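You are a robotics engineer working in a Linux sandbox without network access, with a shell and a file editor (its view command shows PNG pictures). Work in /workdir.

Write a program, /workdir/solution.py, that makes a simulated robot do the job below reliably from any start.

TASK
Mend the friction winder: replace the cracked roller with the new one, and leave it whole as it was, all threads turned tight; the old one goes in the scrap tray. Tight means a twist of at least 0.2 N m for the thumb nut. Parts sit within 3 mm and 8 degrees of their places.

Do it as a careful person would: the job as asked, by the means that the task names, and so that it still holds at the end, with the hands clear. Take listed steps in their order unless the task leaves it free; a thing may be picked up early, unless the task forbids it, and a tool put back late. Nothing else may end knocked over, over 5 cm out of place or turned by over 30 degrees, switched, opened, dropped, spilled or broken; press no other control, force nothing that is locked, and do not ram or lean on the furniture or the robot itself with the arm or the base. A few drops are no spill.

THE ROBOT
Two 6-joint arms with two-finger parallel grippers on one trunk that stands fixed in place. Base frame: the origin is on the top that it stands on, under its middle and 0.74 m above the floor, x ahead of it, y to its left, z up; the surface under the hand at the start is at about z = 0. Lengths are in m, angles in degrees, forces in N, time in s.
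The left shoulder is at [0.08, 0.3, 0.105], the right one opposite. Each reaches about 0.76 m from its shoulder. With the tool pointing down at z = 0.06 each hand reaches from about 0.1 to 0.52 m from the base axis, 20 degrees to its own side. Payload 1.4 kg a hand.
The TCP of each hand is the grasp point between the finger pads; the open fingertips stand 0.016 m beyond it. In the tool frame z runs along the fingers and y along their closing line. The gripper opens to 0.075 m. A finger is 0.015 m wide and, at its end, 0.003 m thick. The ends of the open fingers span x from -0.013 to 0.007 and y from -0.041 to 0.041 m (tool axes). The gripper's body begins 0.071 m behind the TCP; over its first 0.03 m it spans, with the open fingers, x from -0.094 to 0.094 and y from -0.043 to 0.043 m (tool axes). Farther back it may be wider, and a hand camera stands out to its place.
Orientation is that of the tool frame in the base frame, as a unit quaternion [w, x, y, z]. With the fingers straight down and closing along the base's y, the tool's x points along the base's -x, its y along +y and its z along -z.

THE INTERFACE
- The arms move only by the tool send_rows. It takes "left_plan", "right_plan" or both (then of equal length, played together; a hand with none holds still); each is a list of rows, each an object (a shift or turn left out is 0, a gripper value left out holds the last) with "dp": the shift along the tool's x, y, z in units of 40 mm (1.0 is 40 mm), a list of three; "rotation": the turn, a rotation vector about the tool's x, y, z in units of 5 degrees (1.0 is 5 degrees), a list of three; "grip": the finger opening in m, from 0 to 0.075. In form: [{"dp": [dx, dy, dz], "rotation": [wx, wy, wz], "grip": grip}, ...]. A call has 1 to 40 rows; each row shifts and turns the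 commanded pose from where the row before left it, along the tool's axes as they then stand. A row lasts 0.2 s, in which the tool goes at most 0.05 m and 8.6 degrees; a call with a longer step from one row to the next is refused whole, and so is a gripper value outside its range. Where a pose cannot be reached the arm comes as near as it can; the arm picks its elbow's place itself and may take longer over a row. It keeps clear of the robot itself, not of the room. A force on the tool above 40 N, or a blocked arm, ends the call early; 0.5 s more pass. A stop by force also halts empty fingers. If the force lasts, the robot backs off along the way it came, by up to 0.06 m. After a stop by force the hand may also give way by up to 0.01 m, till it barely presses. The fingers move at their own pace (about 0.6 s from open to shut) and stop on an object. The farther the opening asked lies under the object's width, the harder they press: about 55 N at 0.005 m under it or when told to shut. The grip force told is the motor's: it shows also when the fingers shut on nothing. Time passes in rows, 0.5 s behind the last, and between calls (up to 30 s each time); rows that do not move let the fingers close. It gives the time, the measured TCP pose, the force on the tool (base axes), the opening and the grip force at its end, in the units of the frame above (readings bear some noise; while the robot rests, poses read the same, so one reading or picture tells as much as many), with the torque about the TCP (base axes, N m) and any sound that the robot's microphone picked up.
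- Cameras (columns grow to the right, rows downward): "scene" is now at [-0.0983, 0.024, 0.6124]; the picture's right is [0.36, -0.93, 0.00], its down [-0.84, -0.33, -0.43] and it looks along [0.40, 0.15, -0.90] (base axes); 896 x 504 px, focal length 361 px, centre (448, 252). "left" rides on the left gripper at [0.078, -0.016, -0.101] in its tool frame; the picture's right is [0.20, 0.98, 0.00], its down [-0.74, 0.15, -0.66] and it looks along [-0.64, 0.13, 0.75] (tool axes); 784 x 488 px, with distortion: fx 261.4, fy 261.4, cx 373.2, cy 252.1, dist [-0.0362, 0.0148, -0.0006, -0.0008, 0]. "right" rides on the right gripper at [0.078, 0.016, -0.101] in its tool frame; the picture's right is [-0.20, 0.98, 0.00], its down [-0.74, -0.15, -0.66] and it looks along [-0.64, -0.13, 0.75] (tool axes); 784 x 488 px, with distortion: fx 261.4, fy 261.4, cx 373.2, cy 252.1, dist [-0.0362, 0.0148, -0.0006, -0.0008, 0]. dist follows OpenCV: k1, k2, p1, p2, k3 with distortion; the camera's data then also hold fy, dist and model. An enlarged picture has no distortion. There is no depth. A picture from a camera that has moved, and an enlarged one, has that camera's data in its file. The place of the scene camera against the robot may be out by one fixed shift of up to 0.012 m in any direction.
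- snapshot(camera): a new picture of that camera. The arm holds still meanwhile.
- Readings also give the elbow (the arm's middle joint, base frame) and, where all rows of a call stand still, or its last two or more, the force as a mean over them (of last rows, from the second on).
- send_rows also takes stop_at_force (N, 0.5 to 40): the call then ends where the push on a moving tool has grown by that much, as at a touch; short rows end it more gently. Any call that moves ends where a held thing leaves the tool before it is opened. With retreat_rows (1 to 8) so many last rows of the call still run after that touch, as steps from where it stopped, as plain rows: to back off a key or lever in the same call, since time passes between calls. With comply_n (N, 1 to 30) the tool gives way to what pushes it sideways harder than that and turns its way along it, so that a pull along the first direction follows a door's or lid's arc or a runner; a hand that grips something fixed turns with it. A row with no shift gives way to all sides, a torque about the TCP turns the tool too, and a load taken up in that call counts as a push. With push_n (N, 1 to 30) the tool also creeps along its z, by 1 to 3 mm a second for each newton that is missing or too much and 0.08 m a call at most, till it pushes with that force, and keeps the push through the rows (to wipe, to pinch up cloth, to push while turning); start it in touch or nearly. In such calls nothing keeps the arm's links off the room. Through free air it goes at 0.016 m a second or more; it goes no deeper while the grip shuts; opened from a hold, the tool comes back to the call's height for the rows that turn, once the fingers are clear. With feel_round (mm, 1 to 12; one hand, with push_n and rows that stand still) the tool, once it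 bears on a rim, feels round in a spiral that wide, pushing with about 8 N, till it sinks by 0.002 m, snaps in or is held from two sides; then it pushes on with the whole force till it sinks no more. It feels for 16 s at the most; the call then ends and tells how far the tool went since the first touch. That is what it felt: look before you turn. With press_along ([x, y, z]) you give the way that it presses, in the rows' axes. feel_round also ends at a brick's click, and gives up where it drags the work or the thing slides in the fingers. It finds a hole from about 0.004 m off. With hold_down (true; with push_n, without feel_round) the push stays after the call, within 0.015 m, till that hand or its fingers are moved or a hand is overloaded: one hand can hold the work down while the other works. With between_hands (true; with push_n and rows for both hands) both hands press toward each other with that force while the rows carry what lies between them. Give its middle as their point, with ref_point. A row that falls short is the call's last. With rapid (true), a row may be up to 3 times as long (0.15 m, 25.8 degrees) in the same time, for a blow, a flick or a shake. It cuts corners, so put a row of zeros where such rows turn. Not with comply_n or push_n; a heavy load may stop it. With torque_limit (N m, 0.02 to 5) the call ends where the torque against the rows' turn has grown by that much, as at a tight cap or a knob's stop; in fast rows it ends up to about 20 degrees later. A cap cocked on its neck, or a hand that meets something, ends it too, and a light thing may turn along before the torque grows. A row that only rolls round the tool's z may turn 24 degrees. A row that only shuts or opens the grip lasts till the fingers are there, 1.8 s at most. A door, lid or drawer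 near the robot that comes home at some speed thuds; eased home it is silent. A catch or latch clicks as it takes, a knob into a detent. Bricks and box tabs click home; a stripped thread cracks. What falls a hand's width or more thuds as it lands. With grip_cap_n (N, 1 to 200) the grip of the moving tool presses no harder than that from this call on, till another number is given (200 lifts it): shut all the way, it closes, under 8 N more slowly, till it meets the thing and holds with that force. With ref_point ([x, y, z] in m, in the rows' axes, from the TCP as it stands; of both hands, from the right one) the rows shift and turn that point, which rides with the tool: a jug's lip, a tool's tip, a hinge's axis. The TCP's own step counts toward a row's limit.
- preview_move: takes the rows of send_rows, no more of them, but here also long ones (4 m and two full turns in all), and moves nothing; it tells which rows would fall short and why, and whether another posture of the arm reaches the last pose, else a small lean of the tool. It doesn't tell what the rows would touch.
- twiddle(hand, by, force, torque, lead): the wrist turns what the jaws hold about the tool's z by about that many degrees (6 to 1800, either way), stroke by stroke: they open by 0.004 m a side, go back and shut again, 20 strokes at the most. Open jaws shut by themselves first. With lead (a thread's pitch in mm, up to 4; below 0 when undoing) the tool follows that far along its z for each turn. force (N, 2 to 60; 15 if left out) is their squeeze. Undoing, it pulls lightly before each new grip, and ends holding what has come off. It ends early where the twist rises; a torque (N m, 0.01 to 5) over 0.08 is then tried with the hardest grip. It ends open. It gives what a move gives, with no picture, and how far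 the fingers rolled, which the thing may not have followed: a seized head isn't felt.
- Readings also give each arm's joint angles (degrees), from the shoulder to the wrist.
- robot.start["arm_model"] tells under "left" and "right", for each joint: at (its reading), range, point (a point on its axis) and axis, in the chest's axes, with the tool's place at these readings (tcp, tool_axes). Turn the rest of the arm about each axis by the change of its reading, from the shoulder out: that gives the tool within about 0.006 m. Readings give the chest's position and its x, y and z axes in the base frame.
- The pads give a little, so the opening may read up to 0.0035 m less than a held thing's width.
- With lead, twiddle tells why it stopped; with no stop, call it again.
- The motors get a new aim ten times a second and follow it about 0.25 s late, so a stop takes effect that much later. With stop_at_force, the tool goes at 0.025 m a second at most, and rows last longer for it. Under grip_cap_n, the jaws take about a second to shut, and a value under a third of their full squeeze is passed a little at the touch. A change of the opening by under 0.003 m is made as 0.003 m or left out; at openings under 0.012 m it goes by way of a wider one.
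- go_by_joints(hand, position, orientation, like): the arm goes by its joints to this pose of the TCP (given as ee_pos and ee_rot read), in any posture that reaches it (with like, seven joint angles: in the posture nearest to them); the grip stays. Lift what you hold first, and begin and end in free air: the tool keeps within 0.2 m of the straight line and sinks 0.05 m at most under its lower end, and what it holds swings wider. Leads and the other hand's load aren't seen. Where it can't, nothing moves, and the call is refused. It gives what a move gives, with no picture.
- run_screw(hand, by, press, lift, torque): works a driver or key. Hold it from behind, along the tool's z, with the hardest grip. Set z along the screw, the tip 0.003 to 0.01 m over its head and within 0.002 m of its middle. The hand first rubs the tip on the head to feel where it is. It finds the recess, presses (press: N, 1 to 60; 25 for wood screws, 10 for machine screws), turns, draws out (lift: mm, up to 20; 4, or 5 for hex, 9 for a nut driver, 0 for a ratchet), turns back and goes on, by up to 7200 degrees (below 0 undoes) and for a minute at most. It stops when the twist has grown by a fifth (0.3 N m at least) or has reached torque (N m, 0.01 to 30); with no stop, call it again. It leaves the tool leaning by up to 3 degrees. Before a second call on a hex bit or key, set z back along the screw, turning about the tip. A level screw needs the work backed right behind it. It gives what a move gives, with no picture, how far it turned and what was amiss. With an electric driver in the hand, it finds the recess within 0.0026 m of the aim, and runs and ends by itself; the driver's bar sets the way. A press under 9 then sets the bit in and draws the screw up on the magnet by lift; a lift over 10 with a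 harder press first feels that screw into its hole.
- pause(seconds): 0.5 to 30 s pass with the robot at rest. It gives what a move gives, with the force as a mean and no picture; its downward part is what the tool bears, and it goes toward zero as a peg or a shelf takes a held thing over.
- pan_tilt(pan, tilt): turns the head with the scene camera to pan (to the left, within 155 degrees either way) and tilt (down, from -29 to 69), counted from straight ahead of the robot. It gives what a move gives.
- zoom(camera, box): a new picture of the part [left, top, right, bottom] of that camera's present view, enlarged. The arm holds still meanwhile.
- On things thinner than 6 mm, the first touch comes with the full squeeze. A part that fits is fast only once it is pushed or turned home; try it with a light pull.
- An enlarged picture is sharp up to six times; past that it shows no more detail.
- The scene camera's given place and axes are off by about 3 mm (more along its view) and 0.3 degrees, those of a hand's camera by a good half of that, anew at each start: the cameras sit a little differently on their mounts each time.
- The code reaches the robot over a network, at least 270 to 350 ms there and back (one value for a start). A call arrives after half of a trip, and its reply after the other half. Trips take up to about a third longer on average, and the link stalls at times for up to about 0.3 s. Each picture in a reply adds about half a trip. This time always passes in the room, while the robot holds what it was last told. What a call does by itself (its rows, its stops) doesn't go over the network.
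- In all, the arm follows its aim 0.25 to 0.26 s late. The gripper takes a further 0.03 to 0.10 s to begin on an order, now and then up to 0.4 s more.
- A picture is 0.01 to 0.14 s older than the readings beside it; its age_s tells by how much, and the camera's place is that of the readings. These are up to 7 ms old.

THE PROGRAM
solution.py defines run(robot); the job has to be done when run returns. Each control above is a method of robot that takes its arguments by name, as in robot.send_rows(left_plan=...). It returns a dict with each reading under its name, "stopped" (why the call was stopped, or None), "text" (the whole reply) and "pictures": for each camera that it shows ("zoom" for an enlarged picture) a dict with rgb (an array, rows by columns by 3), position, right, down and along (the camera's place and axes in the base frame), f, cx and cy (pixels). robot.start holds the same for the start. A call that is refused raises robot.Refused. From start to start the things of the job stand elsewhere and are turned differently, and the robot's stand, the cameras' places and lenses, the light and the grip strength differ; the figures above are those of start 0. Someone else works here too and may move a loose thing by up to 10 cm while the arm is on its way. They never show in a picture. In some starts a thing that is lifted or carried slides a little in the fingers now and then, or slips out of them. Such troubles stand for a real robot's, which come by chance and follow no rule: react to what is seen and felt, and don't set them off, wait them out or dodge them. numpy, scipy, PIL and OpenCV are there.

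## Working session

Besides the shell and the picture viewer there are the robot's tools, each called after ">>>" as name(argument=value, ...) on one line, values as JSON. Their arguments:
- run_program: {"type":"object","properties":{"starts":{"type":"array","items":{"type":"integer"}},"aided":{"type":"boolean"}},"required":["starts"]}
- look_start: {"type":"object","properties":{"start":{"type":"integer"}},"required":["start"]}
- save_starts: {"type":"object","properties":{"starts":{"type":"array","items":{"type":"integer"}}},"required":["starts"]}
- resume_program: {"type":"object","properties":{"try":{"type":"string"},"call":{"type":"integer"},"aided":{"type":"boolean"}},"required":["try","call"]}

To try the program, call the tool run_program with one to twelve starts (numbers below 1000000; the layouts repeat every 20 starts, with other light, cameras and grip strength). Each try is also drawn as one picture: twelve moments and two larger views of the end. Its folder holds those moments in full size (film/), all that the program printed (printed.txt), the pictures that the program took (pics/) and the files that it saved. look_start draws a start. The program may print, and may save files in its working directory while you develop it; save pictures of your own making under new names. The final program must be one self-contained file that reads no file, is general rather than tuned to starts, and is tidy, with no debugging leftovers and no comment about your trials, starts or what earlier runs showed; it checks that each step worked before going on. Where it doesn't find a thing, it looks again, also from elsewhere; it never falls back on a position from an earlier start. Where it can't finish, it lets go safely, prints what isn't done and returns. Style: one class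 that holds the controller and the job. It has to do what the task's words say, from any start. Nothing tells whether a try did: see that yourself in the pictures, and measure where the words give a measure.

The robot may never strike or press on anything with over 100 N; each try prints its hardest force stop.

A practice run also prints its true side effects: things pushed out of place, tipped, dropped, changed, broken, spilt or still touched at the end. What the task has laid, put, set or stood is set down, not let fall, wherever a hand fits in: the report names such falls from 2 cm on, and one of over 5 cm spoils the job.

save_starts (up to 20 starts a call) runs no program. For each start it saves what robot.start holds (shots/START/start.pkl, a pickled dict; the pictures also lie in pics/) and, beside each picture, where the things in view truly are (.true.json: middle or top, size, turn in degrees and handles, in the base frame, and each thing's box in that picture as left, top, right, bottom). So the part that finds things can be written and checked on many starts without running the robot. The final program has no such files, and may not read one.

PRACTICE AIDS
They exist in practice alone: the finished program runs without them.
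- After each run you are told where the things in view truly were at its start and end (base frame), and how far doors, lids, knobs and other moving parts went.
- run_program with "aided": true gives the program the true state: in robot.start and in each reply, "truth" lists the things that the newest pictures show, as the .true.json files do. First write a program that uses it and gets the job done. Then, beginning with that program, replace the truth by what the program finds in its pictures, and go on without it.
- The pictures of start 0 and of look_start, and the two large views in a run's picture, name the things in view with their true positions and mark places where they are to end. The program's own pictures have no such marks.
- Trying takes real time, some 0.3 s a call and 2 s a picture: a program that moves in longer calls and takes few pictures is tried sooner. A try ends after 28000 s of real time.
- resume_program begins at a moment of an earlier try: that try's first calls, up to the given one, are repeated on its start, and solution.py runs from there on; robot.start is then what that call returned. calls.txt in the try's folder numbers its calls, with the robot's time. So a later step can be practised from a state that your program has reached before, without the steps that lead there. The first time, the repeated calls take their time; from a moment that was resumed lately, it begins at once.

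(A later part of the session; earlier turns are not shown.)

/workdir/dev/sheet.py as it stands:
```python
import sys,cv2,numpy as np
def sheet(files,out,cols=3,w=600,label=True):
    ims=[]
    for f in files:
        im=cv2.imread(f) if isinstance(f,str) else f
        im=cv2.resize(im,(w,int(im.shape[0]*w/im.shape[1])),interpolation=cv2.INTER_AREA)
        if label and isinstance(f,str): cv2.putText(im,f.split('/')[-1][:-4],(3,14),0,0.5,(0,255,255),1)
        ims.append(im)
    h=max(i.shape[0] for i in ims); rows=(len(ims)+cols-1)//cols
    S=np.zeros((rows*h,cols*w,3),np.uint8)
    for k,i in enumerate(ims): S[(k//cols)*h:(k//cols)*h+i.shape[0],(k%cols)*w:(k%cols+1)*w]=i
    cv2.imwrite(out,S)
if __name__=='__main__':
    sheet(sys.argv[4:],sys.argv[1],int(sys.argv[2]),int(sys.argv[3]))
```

>>> run_program(starts=[1,2,14,16,7,11], aided=true)

```text
start 1: the program ran to its end; ended at 103 s after 63 calls; force stops 0; side effects: none; picture: runs/017_start1/film.png
truly, at the start (base frame, m): drive wheel middle [0.27, 0.22, 0.04], turned -90.0 degrees; bridge bar middle [0.27, 0.19, 0.044], turned -90.0 degrees; thumb nut middle [0.27, 0.292, 0.056], turned -90.0 degrees; thumb nut middle [0.27, 0.088, 0.056], turned -90.0 degrees; winder crank middle [0.27, 0.234, 0.077], turned -90.0 degrees; yarn cone middle [0.27, 0.146, 0.086], turned -90.0 degrees; cracked roller middle [0.27, 0.147, 0.025], turned -90.0 degrees; winder scrap top [0.267, -0.075, 0.004], turned -97.0 degrees; yellow t-shirt middle [0.428, -0.336, 0.032], its own corners (two of the hem, then the upper outer ends) [[0.349, -0.34, 0.001], [0.421, -0.332, 0.001], [0.477, -0.434, 0.001], [0.373, -0.259, 0.001]], the middle of its top edge [0.512, -0.358, 0.005], 20% lying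 open; winder base middle [0.27, 0.19, 0.032], turned -90.0 degrees; leaflet middle [0.536, 0.485, 0.133], turned -93.0 degrees; spares tray middle [0.199, 0.416, 0.006], turned -98.0 degrees; scrap tray middle [0.267, -0.075, 0.014], turned -97.0 degrees
truly, at the end (base frame, m): drive wheel middle [0.269, 0.218, 0.04], turned -90.0 degrees; new roller middle [0.199, 0.416, 0.015], turned -98.0 degrees; bridge bar middle [0.269, 0.188, 0.044], turned -89.0 degrees; thumb nut middle [0.27, 0.086, 0.056], turned -89.0 degrees; winder crank middle [0.167, 0.25, 0.022], turned -90.0 degrees; yarn cone middle [0.393, 0.108, 0.037], turned -89.0 degrees; cracked roller middle [0.27, 0.145, 0.025], turned -89.0 degrees; winder scrap top [0.267, -0.075, 0.004], turned -97.0 degrees; winder base middle [0.269, 0.188, 0.032], turned -89.0 degrees; spares tray middle [0.199, 0.416, 0.006], turned -98.0 degrees; scrap tray middle [0.267, -0.075, 0.014], turned -97.0 degrees; yellow t-shirt middle [0.428, -0.336, 0.032], its own corners (two of the hem, then the upper outer ends) [[0.349, -0.34, 0.001], [0.421, -0.332, 0.001], [0.477, -0.434, 0.001], [0.373, -0.259, 0.001]], the middle of its top edge [0.512, -0.358, 0.005], 20% lying open; leaflet middle [0.536, 0.485, 0.133], turned -93.0 degrees

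start 2: the program ran to its end; ended at 93 s after 61 calls; force stops 0; side effects: none; picture: runs/017_start2/film.png
truly, at the start (base frame, m): drive wheel middle [0.27, 0.17, 0.04], turned -90.0 degrees; new roller middle [0.236, 0.369, 0.015], turned -116.0 degrees; bridge bar middle [0.27, 0.14, 0.044], turned -90.0 degrees; thumb nut middle [0.27, 0.242, 0.056], turned -90.0 degrees; thumb nut middle [0.27, 0.038, 0.056], turned -90.0 degrees; winder crank middle [0.27, 0.184, 0.077], turned -90.0 degrees; yarn cone middle [0.27, 0.096, 0.086], turned -90.0 degrees; winder scrap top [0.279, -0.128, 0.004], turned -119.0 degrees; yellow t-shirt middle [0.428, -0.386, 0.032], its own corners (two of the hem, then the upper outer ends) [[0.349, -0.39, 0.001], [0.421, -0.382, 0.001], [0.477, -0.484, 0.001], [0.373, -0.309, 0.001]], the middle of its top edge [0.512, -0.408, 0.005], 20% lying open; leaflet middle [0.53, 0.301, 0.133], turned -87.0 degrees; spares tray middle [0.236, 0.369, 0.006], turned -116.0 degrees; winder base middle [0.27, 0.14, 0.032], turned -90.0 degrees; scrap tray middle [0.279, -0.128, 0.014], turned -119.0 degrees; yarn guide middle [0.787, 0.292, 0.224], slid to -0.0 (shut 0.0, open 0.012)
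truly, at the end (base frame, m): drive wheel middle [0.269, 0.169, 0.04], turned -90.0 degrees; new roller middle [0.236, 0.369, 0.015], turned -116.0 degrees; bridge bar middle [0.269, 0.139, 0.044], turned -89.0 degrees; thumb nut middle [0.268, 0.241, 0.056], turned -89.0 degrees; thumb nut middle [0.27, 0.037, 0.056], turned -89.0 degrees; winder crank middle [0.374, 0.201, 0.022], turned -90.0 degrees; yarn cone middle [0.148, 0.091, 0.037], turned -105.0 degrees; cracked roller middle [0.269, 0.095, 0.025], turned -89.0 degrees; winder scrap top [0.279, -0.128, 0.004], turned -119.0 degrees; winder base middle [0.269, 0.139, 0.032], turned -89.0 degrees; leaflet middle [0.53, 0.301, 0.133], turned -87.0 degrees; spares tray middle [0.236, 0.369, 0.006], turned -116.0 degrees; scrap tray middle [0.279, -0.128, 0.014], turned -119.0 degrees; yellow t-shirt middle [0.428, -0.386, 0.032], its own corners (two of the hem, then the upper outer ends) [[0.349, -0.39, 0.001], [0.421, -0.382, 0.001], [0.477, -0.484, 0.001], [0.373, -0.309, 0.001]], the middle of its top edge [0.512, -0.408, 0.005], 20% lying open
truly, parts that move: yarn guide slides from 0 (shut) to 12 (open) mm: -0 at the start, -0 to -0 on the way, -0 at the end

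start 14: the program ran to its end; ended at 101 s after 63 calls; force stops 0; side effects: none; picture: runs/017_start14/film.png
truly, at the start (base frame, m): drive wheel middle [0.27, 0.07, 0.04], turned -90.0 degrees; new roller middle [0.276, 0.262, 0.015], turned -122.0 degrees; bridge bar middle [0.27, 0.04, 0.044], turned -90.0 degrees; thumb nut middle [0.27, 0.142, 0.056], turned -90.0 degrees; thumb nut middle [0.27, -0.062, 0.056], turned -90.0 degrees; winder crank middle [0.27, 0.084, 0.077], turned -90.0 degrees; yarn cone middle [0.27, -0.004, 0.086], turned -90.0 degrees; winder scrap top [0.287, -0.201, 0.004], turned -54.0 degrees; leaflet middle [0.53, 0.242, 0.133], turned -86.0 degrees; spares tray middle [0.276, 0.262, 0.006], turned -122.0 degrees; scrap tray middle [0.287, -0.201, 0.014], turned -54.0 degrees; yellow t-shirt middle [0.428, -0.486, 0.032], its own corners (two of the hem, then the upper outer ends) [[0.349, -0.49, 0.001], [0.421, -0.482, 0.001], [0.477, -0.584, 0.001], [0.373, -0.409, 0.001]], the middle of its top edge [0.512, -0.508, 0.005], 20% lying open; winder base middle [0.27, 0.04, 0.032], turned -90.0 degrees
truly, at the end (base frame, m): drive wheel middle [0.269, 0.066, 0.04], turned -89.0 degrees; new roller middle [0.276, 0.262, 0.015], turned -122.0 degrees; bridge bar middle [0.269, 0.036, 0.044], turned -89.0 degrees; thumb nut middle [0.268, 0.138, 0.056], turned -89.0 degrees; thumb nut middle [0.271, -0.066, 0.056], turned -89.0 degrees; winder crank middle [0.378, 0.087, 0.022], turned -89.0 degrees; yarn cone middle [0.151, -0.004, 0.037], turned -60.0 degrees; cracked roller middle [0.27, -0.008, 0.025], turned -89.0 degrees; winder scrap top [0.287, -0.201, 0.004], turned -54.0 degrees;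 winder base middle [0.269, 0.036, 0.032], turned -89.0 degrees; spares tray middle [0.276, 0.262, 0.006], turned -122.0 degrees; leaflet middle [0.53, 0.242, 0.133], turned -86.0 degrees; scrap tray middle [0.287, -0.201, 0.014], turned -54.0 degrees; yellow t-shirt middle [0.428, -0.486, 0.032], its own corners (two of the hem, then the upper outer ends) [[0.349, -0.49, 0.001], [0.421, -0.482, 0.001], [0.477, -0.584, 0.001], [0.373, -0.409, 0.001]], the middle of its top edge [0.512, -0.508, 0.005], 20% lying open

start 16: the program ran to its end; ended at 108 s after 65 calls; force stops 0; side effects: winder crank is still touched; picture: runs/017_start16/film.png
truly, at the start (base frame, m): drive wheel middle [0.22, 0.17, 0.04], turned -90.0 degrees; new roller middle [0.186, 0.366, 0.015], turned -95.0 degrees; bridge bar middle [0.22, 0.14, 0.044], turned -90.0 degrees; thumb nut middle [0.22, 0.242, 0.056], turned -90.0 degrees; thumb nut middle [0.22, 0.038, 0.056], turned -90.0 degrees; winder crank middle [0.22, 0.184, 0.077], turned -90.0 degrees; yarn cone middle [0.22, 0.096, 0.086], turned -90.0 degrees; winder scrap top [0.157, -0.132, 0.004], turned -70.0 degrees; yellow t-shirt middle [0.378, -0.386, 0.032], its own corners (two of the hem, then the upper outer ends) [[0.299, -0.39, 0.001], [0.371, -0.382, 0.001], [0.427, -0.484, 0.001], [0.323, -0.309, 0.001]], the middle of its top edge [0.462, -0.408, 0.005], 20% lying open; leaflet middle [0.48, 0.291, 0.133], turned -107.0 degrees; spares tray middle [0.186, 0.366, 0.006], turned -95.0 degrees; winder base middle [0.22, 0.14, 0.032], turned -90.0 degrees; scrap tray middle [0.157, -0.132, 0.014], turned -70.0 degrees; mini skein middle [0.81, -0.3, 0.037], turned -70.0 degrees
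truly, at the end (base frame, m): drive wheel middle [0.218, 0.166, 0.04], turned -89.0 degrees; new roller middle [0.186, 0.366, 0.015], turned -95.0 degrees; bridge bar middle [0.219, 0.136, 0.044], turned -89.0 degrees; thumb nut middle [0.217, 0.238, 0.056], turned -89.0 degrees; thumb nut middle [0.221, 0.034, 0.056], turned -89.0 degrees; winder crank middle [0.095, 0.184, 0.022], turned -12.0 degrees; yarn cone middle [0.09, 0.099, 0.037], turned -44.0 degrees; cracked roller middle [0.22, 0.093, 0.025], turned -89.0 degrees; winder scrap top [0.157, -0.132, 0.004], turned -70.0 degrees; winder base middle [0.219, 0.136, 0.032], turned -89.0 degrees; spares tray middle [0.186, 0.366, 0.006], turned -95.0 degrees; yellow t-shirt middle [0.378, -0.386, 0.032], its own corners (two of the hem, then the upper outer ends) [[0.299, -0.39, 0.001], [0.371, -0.382, 0.001], [0.427, -0.484, 0.001], [0.323, -0.309, 0.001]], the middle of its top edge [0.462, -0.408, 0.005], 20% lying open; scrap tray middle [0.157, -0.132, 0.014], turned -70.0 degrees; leaflet middle [0.48, 0.291, 0.133], turned -107.0 degrees
ride=12.0)
    ~~~~~~~~~^^^^^^^^^^^^^^^^^^^^^^^^^^^^^^^^^^^^^^^^^^^^^^^^^^^^^^^^^^^^^^^^^^^^^^^^^^^^^^^
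  File "solution.py", line 551, in move
    raise RuntimeError(f"the {self.hand.name} hand was held up: {stopped or 'it met something'}")
RuntimeError: the left hand was held up: it met something

start 7: the program ran to its end; ended at 104 s after 63 calls; force stops 0; side effects: none; picture: runs/017_start7/film.png
truly, at the start (base frame, m): drive wheel middle [0.27, 0.17, 0.04], turned -90.0 degrees; new roller middle [0.292, 0.359, 0.015], turned -94.0 degrees; bridge bar middle [0.27, 0.14, 0.044], turned -90.0 degrees; thumb nut middle [0.27, 0.242, 0.056], turned -90.0 degrees; thumb nut middle [0.27, 0.038, 0.056], turned -90.0 degrees; winder crank middle [0.27, 0.184, 0.077], turned -90.0 degrees; yarn cone middle [0.27, 0.096, 0.086], turned -90.0 degrees; winder scrap top [0.272, -0.099, 0.004], turned -97.0 degrees; yellow t-shirt middle [0.428, -0.386, 0.032], its own corners (two of the hem, then the upper outer ends) [[0.349, -0.39, 0.001], [0.421, -0.382, 0.001], [0.477, -0.484, 0.001], [0.373, -0.309, 0.001]], the middle of its top edge [0.512, -0.408, 0.005], 20% lying open; spares tray middle [0.292, 0.359, 0.006], turned -94.0 degrees; leaflet middle [0.596, 0.285, 0.133], turned -89.0 degrees; winder base middle [0.27, 0.14, 0.032], turned -90.0 degrees; scrap tray middle [0.272, -0.099, 0.014], turned -97.0 degrees; yarn guide middle [0.787, 0.292, 0.224], slid to -0.0 (shut 0.0, open 0.012)
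truly, at the end (base frame, m): drive wheel middle [0.269, 0.17, 0.04], turned -90.0 degrees; new roller middle [0.292, 0.359, 0.015], turned -94.0 degrees; bridge bar middle [0.269, 0.14, 0.044], turned -90.0 degrees; thumb nut middle [0.269, 0.242, 0.056], turned -90.0 degrees; thumb nut middle [0.27, 0.038, 0.056], turned -90.0 degrees; winder crank middle [0.367, 0.202, 0.022], turned -74.0 degrees; yarn cone middle [0.15, 0.09, 0.037], turned -120.0 degrees; cracked roller middle [0.27, 0.096, 0.025], turned -90.0 degrees; winder scrap top [0.272, -0.099, 0.004], turned -97.0 degrees; winder base middle [0.269, 0.14, 0.032], turned -90.0 degrees; spares tray middle [0.292, 0.359, 0.006], turned -94.0 degrees; leaflet middle [0.596, 0.285, 0.133], turned -89.0 degrees; scrap tray middle [0.272, -0.099, 0.014], turned -97.0 degrees; yellow t-shirt middle [0.428, -0.386, 0.032], its own corners (two of the hem, then the upper outer ends) [[0.349, -0.39, 0.001], [0.421, -0.382, 0.001], [0.477, -0.484, 0.001], [0.373, -0.309, 0.001]], the middle of its top edge [0.512, -0.408, 0.005], 20% lying open
truly, parts that move: yarn guide slides from 0 (shut) to 12 (open) mm: -0 at the start, -0 to -0 on the way, -0 at the end

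start 11: the program ran to its end; ended at 102 s after 62 calls; force stops 0; side effects: none; picture: runs/017_start11/film.png
truly, at the start (base frame, m): drive wheel middle [0.27, 0.17, 0.04], turned -90.0 degrees; bridge bar middle [0.27, 0.14, 0.044], turned -90.0 degrees; thumb nut middle [0.27, 0.242, 0.056], turned -90.0 degrees; thumb nut middle [0.27, 0.038, 0.056], turned -90.0 degrees; winder crank middle [0.27, 0.184, 0.077], turned -90.0 degrees; yarn cone middle [0.27, 0.096, 0.086], turned -90.0 degrees; cracked roller middle [0.27, 0.097, 0.025], turned -90.0 degrees; winder scrap top [0.191, -0.1, 0.004], turned -104.0 degrees; yellow t-shirt middle [0.428, -0.386, 0.032], its own corners (two of the hem, then the upper outer ends) [[0.349, -0.39, 0.001], [0.421, -0.382, 0.001], [0.477, -0.484, 0.001], [0.373, -0.309, 0.001]], the middle of its top edge [0.512, -0.408, 0.005], 20% lying open; leaflet middle [0.54, 0.278, 0.133], turned -70.0 degrees; winder base middle [0.27, 0.14, 0.032], turned -90.0 degrees; spares tray middle [0.2, 0.394, 0.006], turned -113.0 degrees; scrap tray middle [0.191, -0.1, 0.014], turned -104.0 degrees
truly, at the end (base frame, m): drive wheel middle [0.268, 0.169, 0.04], turned -89.0 degrees; new roller middle [0.2, 0.394, 0.015], turned -113.0 degrees; bridge bar middle [0.269, 0.139, 0.044], turned -89.0 degrees; thumb nut middle [0.27, 0.037, 0.056], turned -89.0 degrees; winder crank middle [0.149, 0.174, 0.022], turned -16.0 degrees; yarn cone middle [0.143, 0.094, 0.037], turned -120.0 degrees; cracked roller middle [0.269, 0.096, 0.025], turned -89.0 degrees; winder scrap top [0.191, -0.1, 0.004], turned -104.0 degrees; winder base middle [0.269, 0.139, 0.032], turned -89.0 degrees; spares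 tray middle [0.2, 0.394, 0.006], turned -113.0 degrees; scrap tray middle [0.191, -0.1, 0.014], turned -104.0 degrees; yellow t-shirt middle [0.428, -0.386, 0.032], its own corners (two of the hem, then the upper outer ends) [[0.349, -0.39, 0.001], [0.421, -0.382, 0.001], [0.477, -0.484, 0.001], [0.373, -0.309, 0.001]], the middle of its top edge [0.512, -0.408, 0.005], 20% lying open; leaflet middle [0.54, 0.278, 0.133], turned -70.0 degrees
```

```bash
cd /workdir; for d in runs/017*; do echo "== $d $(stat -c %y $d/solution.py | cut -c12-19) $(stat -c %y $d/views.pkl | cut -c12-19)"; grep -B2 'pop' $d/log.txt | sed 's/  */ /g' | cut -c1-130; grep -E 'False|Error|heard' $d/log.txt | grep -v pop| cut -c1-200; done; cd dev; python3 sheet.py /tmp/s.png 2 700 ../runs/016_start0/v01[0-3].png
```

```text
== runs/017_start1 11:37:19 11:40:24
 . 22 t46 n2 [ -0.6 -43. 104.6] y-30.3 l0.6 lag [ 0.9 -0.7 9.1 -0.5 -0.5 0.2] Fz -8 Tz -0.02 w36.6 
 . 23 t47 n2 [ -0.4 -42.6 104.9] y-30.4 l0.8 lag [ 0.8 -1. 13.8 -0.7 -0.8 0.3] Fz -12 Tz 0.06 w36.6 
 . 24 t48 n2 [ 0.6 -43.5 118.3] y-30.5 l0.4 lag [-0.3 -0.1 5.4 -0.3 -0.5 0.4] Fz -1 Tz 0.05 w36.6 ['heard: pop']
--
 . 48 t83 n2 [-0.1 27.4 84. ] y-90.2 l15.0 lag [ 0.2 0.2 9.5 0.1 -0.1 0.1] Fz -7 Tz 0.04 w25.1 
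 . 49 t84 n3 [ 0. 27. 84.3] y-90.2 l15.1 lag [ 0.1 0.6 14.2 -0. -0.5 0.1] Fz -13 Tz -0.06 w25.1 
 . 50 t86 n3 [ 0.5 23.6 102.2] y-89.8 l13.8 lag [-0.5 4. 1.3 1.3 0.2 -0.3] Fz -1 Tz -0.01 w25.1 ['heard: pop']
== runs/017_start11 11:36:28 11:39:37
 . 21 t42 n3 [ -0.1 -42.6 107. ] y-45.0 l0.5 lag [ 0.4 -1.2 9.6 -0.4 -0.4 0.1] Fz -8 Tz -0.02 w36.7 
 . 22 t43 n3 [ -0.2 -42.6 107.3] y-45.0 l0.7 lag [ 0.6 -1.2 14.4 -0.7 -0.7 0.1] Fz -11 Tz -0.02 w36.7 
 . 23 t44 n2 [ 1.1 -44.3 119.1] y-45.0 l0.6 lag [-0.8 0.5 7.6 -0.6 -0.6 0.1] Fz -1 Tz -0.03 w36.7 ['heard: pop']
--
 . 48 t80 n3 [-0.3 28. 84. ] y-90.0 l15.3 lag [ 0.4 0.3 14.5 -0.2 -0.3 -0. ] Fz -11 Tz -0.03 w25.1 
 . 49 t82 n3 [-1.2 27.6 84.5] y-89.7 l15.2 lag [ 1.3 0.7 19.1 0. -0.6 -0.4] Fz -14 Tz 0.05 w25.1 
 . 50 t83 n3 [ -4.2 29.4 106.1] y-89.6 l14.9 lag [ 4.3 -1.1 2.3 0.3 -0.3 -0.5] Fz -2 Tz 0.01 w25.1 ['heard: pop']
== runs/017_start14 11:36:37 11:39:49
 . 25 t46 n2 [ 1.8 -44.5 106.6] y-104.7 l2.9 lag [-1.8 0.3 27.1 -2.4 -1.4 -0.3] Fz -15 Tz 0.09 w36.6 
 . 26 t48 n2 [ 2.5 -46.3 107.1] y-104.5 l3.2 lag [-2.5 2.2 31.6 -2.6 -1.7 -0.4] Fz -18 Tz 0.04 w36.6 
 . 27 t49 n2 [ 1.8 -46.3 132.6] y-104.4 l1.3 lag [-2. 2.1 10.9 -0.5 -1.1 -0.5] Fz -3 Tz 0.07 w36.6 ['heard: pop']
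--
 . 49 t81 n3 [-0.7 29.9 84.7] y-89.8 l5.8 lag [ 0.4 0.6 14.6 -0.6 -0.7 -0.2] Fz -8 Tz 0.00 w25.2 
 . 50 t82 n3 [-1. 29.9 85.2] y-89.8 l5.7 lag [ 0.6 0.7 19.2 -0.5 -1. -0.2] Fz -14 Tz 0.02 w25.2 
 . 51 t84 n3 [ -1.1 30. 105.4] y-89.7 l5.3 lag [ 1. -0. 3.9 -0.2 -0.7 -0.3] Fz -1 Tz 0.03 w25.2 ['heard: pop']
== runs/017_start16 11:36:49 11:40:07
 . 20 t43 n2 [ -0.4 -42.5 104.3] y-59.8 l0.4 lag [ 0.3 -0.7 4.6 -0.1 -0.2 0.1] Fz -5 Tz 0.07 w36.6 
 . 21 t44 n2 [ -0.5 -42.1 104.6] y-59.9 l0.6 lag [ 0.5 -1.2 9.2 -0.3 -0.3 0.2] Fz -8 Tz 0.03 w36.6 
 . 22 t45 n2 [ 0.3 -42.8 115.3] y-59.7 l0.6 lag [-0.4 -0.3 3.5 -0.3 -0.2 -0. ] Fz -2 Tz 0.01 w36.6 ['heard: pop']
--
 . 49 t85 n2 [-0.8 26.6 84.6] y-89.5 l15.4 lag [ 0.9 0.8 14.3 -0.3 -0.7 -0.3] Fz -13 Tz -0.04 w25.1 
 . 50 t86 n2 [-0.8 23.7 85.8] y-89.1 l14.6 lag [ 1.1 3.7 18.3 0.5 -0.7 -0.7] Fz -15 Tz -0.04 w25.1 
 . 51 t87 n2 [ -0.4 25.5 107.1] y-89.2 l14.5 lag [ 0.5 2. 2.2 0.6 -0.1 -0.6] Fz -1 Tz 0.08 w25.1 ['heard: pop']
    raise RuntimeError(f"the {self.hand.name} hand was held up: {stopped or 'it met something'}")
RuntimeError: the left hand was held up: it met something
== runs/017_start2 11:37:01 11:39:56
 . 21 t40 n2 [ 0.1 -42.7 105.4] y-45.1 l1.0 lag [-0.1 -0.8 9.1 -0.5 -0.3 0.1] Fz -6 Tz 0.03 w36.9 
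 . 22 t42 n3 [ -0.3 -42.8 105.5] y-45.0 l1.3 lag [ 0.3 -0.7 13.9 -0.6 -0.6 0. ] Fz -11 Tz -0.02 w36.9 
 . 23 t43 n3 [ 0.4 -42.8 116.4] y-45.0 l1.5 lag [-0.4 -0.6 7.9 -0.8 -0.8 0. ] Fz -0 Tz 0.04 w36.9 ['heard: pop']
--
 . 47 t75 n2 [ 0.1 27.3 84.8] y-90.1 l14.8 lag [ 0. 0.4 14.5 -0. -0.3 0. ] Fz -11 Tz -0.06 w24.9 
 . 48 t76 n2 [ 0.3 27.4 84.9] y-89.6 l14.7 lag [-0.1 0.4 19.3 0.1 -0.8 -0.5] Fz -16 Tz -0.01 w24.9 
 . 49 t77 n2 [ 0. 25.1 101.8] y-89.7 l14.5 lag [ 0.1 2.6 7.5 0.3 -0.8 -0.5] Fz -3 Tz 0.01 w24.9 ['heard: pop']
== runs/017_start7 11:36:37 11:39:42
 . 22 t44 n3 [ -0.7 -42.4 105.9] y-45.0 l0.9 lag [ 0.4 -0.6 9.7 -0.7 -0.5 -0.1] Fz -8 Tz 0.03 w36.9 
 . 23 t45 n2 [ -0.6 -42.3 106.5] y-45.0 l0.9 lag [ 0.3 -0.7 14.1 -0.7 -0.5 -0.1] Fz -12 Tz 0.03 w36.9 
 . 24 t47 n3 [ -0.7 -43. 123. ] y-45.2 l0.1 lag [ 0.5 -0.2 2.4 0. -0. 0. ] Fz -4 Tz -0.01 w36.9 ['heard: pop']
--
 . 48 t82 n3 [ 0.2 27.2 85.6] y-90.0 l15.2 lag [-0.1 0.4 14.4 0. -0.3 -0. ] Fz -10 Tz -0.05 w25.1 
 . 49 t83 n3 [-0.3 26.2 85.9] y-90.0 l15.4 lag [ 0.5 1.6 19.3 -0.2 -0.6 -0.1] Fz -13 Tz -0.05 w25.1 
 . 50 t85 n3 [ -2. 28.3 105.3] y-89.8 l15.1 lag [ 2.1 -0.8 4.8 0.2 -0.6 -0.2] Fz -1 Tz 0.05 w25.1 ['heard: pop']
```

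View /tmp/s.png

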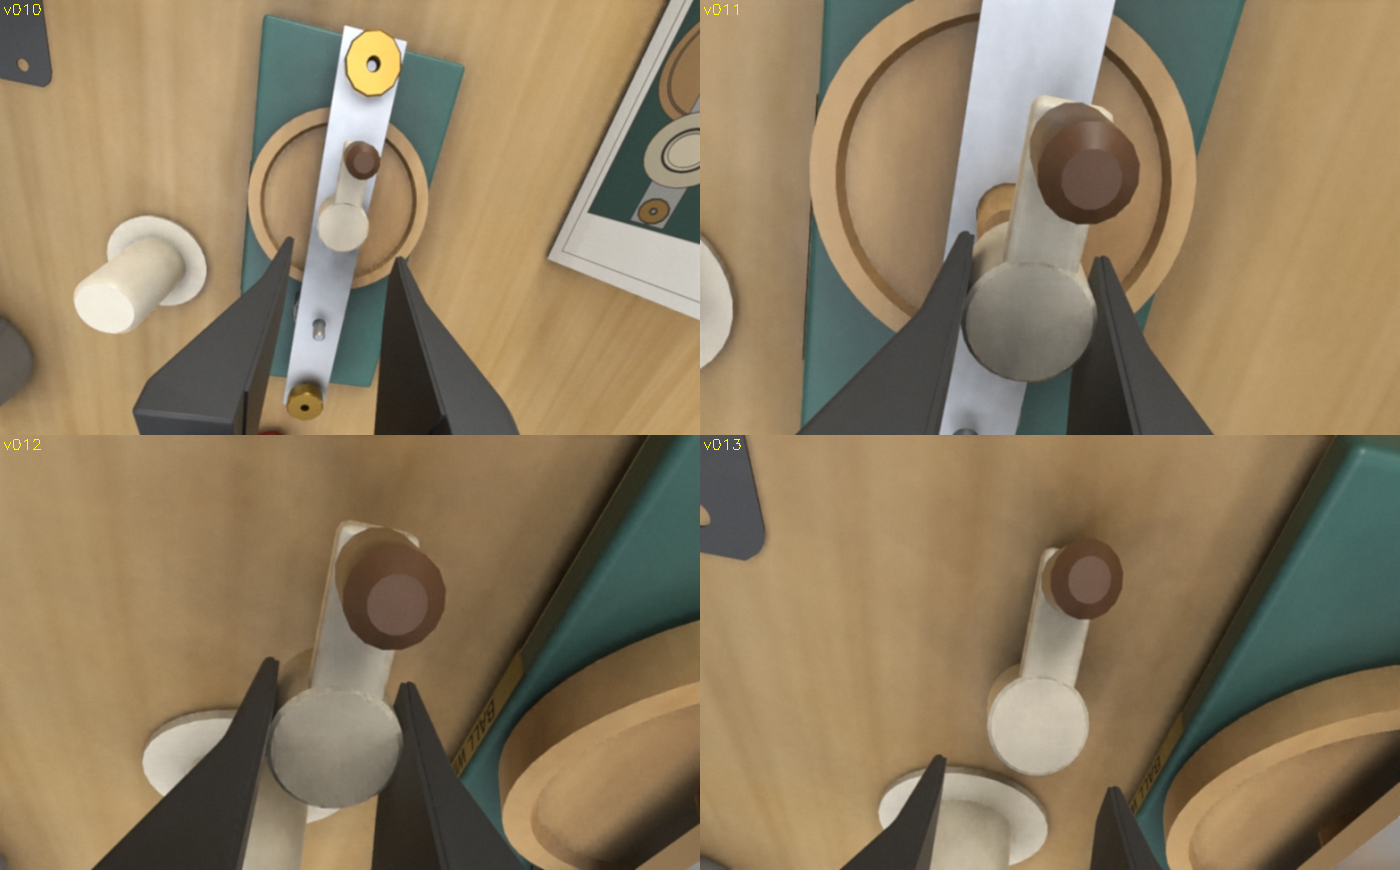

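```bash
cd /workdir; grep -B22 Traceback runs/017_start16/log.txt | sed 's/  */ /g' | cut -c1-170; sed -n 20,36p runs/017_start14/log.txt | sed 's/  */ /g' | cut -c1-150; cd dev; python3 sheet.py /tmp/s.png 2 600 ../runs/017_start16/v012.png $(ls ../runs/017_start16/film/* | tail -1)
```

```text
 . 46 t81 n2 [-0.3 27.3 79.8] y-89.8 l15.3 lag [ 0.3 0.2 4.3 -0.2 -0.2 0.1] Fz -3 Tz -0.05 w25.1 
 . 47 t82 n2 [-0.4 26.9 83.7] y-89.8 l15.3 lag [ 0.4 0.6 5.4 -0.2 -0.2 0.1] Fz -4 Tz -0.09 w25.1 
 . 48 t83 n2 [-0.1 27.1 83.9] y-89.8 l15.4 lag [ 0.2 0.4 10.1 -0.3 -0.3 0. ] Fz -8 Tz -0.05 w25.1 
 . 49 t85 n2 [-0.8 26.6 84.6] y-89.5 l15.4 lag [ 0.9 0.8 14.3 -0.3 -0.7 -0.3] Fz -13 Tz -0.04 w25.1 
 . 50 t86 n2 [-0.8 23.7 85.8] y-89.1 l14.6 lag [ 1.1 3.7 18.3 0.5 -0.7 -0.7] Fz -15 Tz -0.04 w25.1 
 . 51 t87 n2 [ -0.4 25.5 107.1] y-89.2 l14.5 lag [ 0.5 2. 2.2 0.6 -0.1 -0.6] Fz -1 Tz 0.08 w25.1 ['heard: pop']
 . 52 t88 n1 [ -0.6 24.4 106.8] y-89.1 l14.3 lag [ 0.2 1. 0.4 0.1 0.3 -0. ] Fz -0 Tz 0.02 w25.1 
 check_grasp a v11 0.54 n106 [-1.2 -0.3 -0.8 0.3 0.4 -0.5] s v11 0.62 n105 [-0.1 -0.7 -1.8 2. 2. -0.9] est [ -1.2 40.3 111.3] lean 2.1 err [-2.9 -3.6 1.3] true tilt 0
 . 54 t94 n19 [-110.4 28.3 44.1] y-14.6 l20.9 lag [-1. 2.3 -0.4 0.2 -0. -0.2] Fz 2 Tz 0.03 w25.1 
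 check_grasp a v12 0.56 n107 [-0.3 0.2 0.2 -0.5 0.4 -0.3] s v12 0.58 n106 [-0.4 0.2 0.5 -0.4 0.6 -0.2] est [-125.2 31.8 38.5] lean 33.7 err [ -2.9 -10.4 1.5] true tilt 34
 set_down crank
 . 56 t96 n3 [-110.8 28.4 35.8] y-15.0 l21.6 lag [-1.1 2.3 -1. 0.5 0.2 -0.2] Fz 2 Tz 0.01 w25.1 
 . 57 t97 n1 [-110.7 28.8 35.9] y-15.1 l21.8 lag [-1.2 1.9 -1. 0.8 0.4 -0. ] Fz 1 Tz 0.06 w25.1 
 . 58 t98 n1 [-110.6 29. 35.1] y-15.0 l21.7 lag [-1.2 1.7 -0.3 0.6 0.3 -0.2] Fz 1 Tz 0.07 w25.1 
 . 59 t100 n1 [-110.9 29.6 33.7] y-15.2 l21.4 lag [-1. 1. 0.9 -0. 0.1 0. ] Fz 1 Tz -0.01 w25.1 
 lower
 . 60 t101 n3 [-113.2 33.3 29. ] y-15.4 l21.0 lag [ 1.2 -2.8 0.4 -0.8 -0.1 0.2] Fz 0 Tz -0.03 w25.1 
 . 61 t102 n2 [-112.7 33.4 28.8] y-15.3 l21.1 lag [ 0.7 -2.8 -3.4 -0.7 -0.1 0.2] Fz 6 Tz 0.05 w25.1 
 . 62 t104 n2 [-112.9 33.1 27.6] y-15.6 l21.3 lag [ 0.8 -2.5 -6.2 -0.8 0.1 0.5] Fz 8 Tz 0.06 w25.1 
 . 63 t105 n2 [-113.3 34.3 28.3] y-15.6 l21.3 lag [ 0.3 -1.2 -0.8 -0.1 0. -0. ] Fz -0 Tz 0.03 w25.1 
 . 64 t106 n2 [-113.2 36.6 27.8] y-15.9 l21.1 lag [ 0.3 -3.5 -0.5 -0.9 -0.1 0.3] Fz -0 Tz -0.02 w40.0 
 . 65 t108 n5 [-116.3 45.3 60.7] y-16.8 l20.0 lag [ 3.1 -8.8 2.6 -2.4 -0.9 0.7] Fz -1 Tz -0.02 w40.0 
Traceback (most recent call last):
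```

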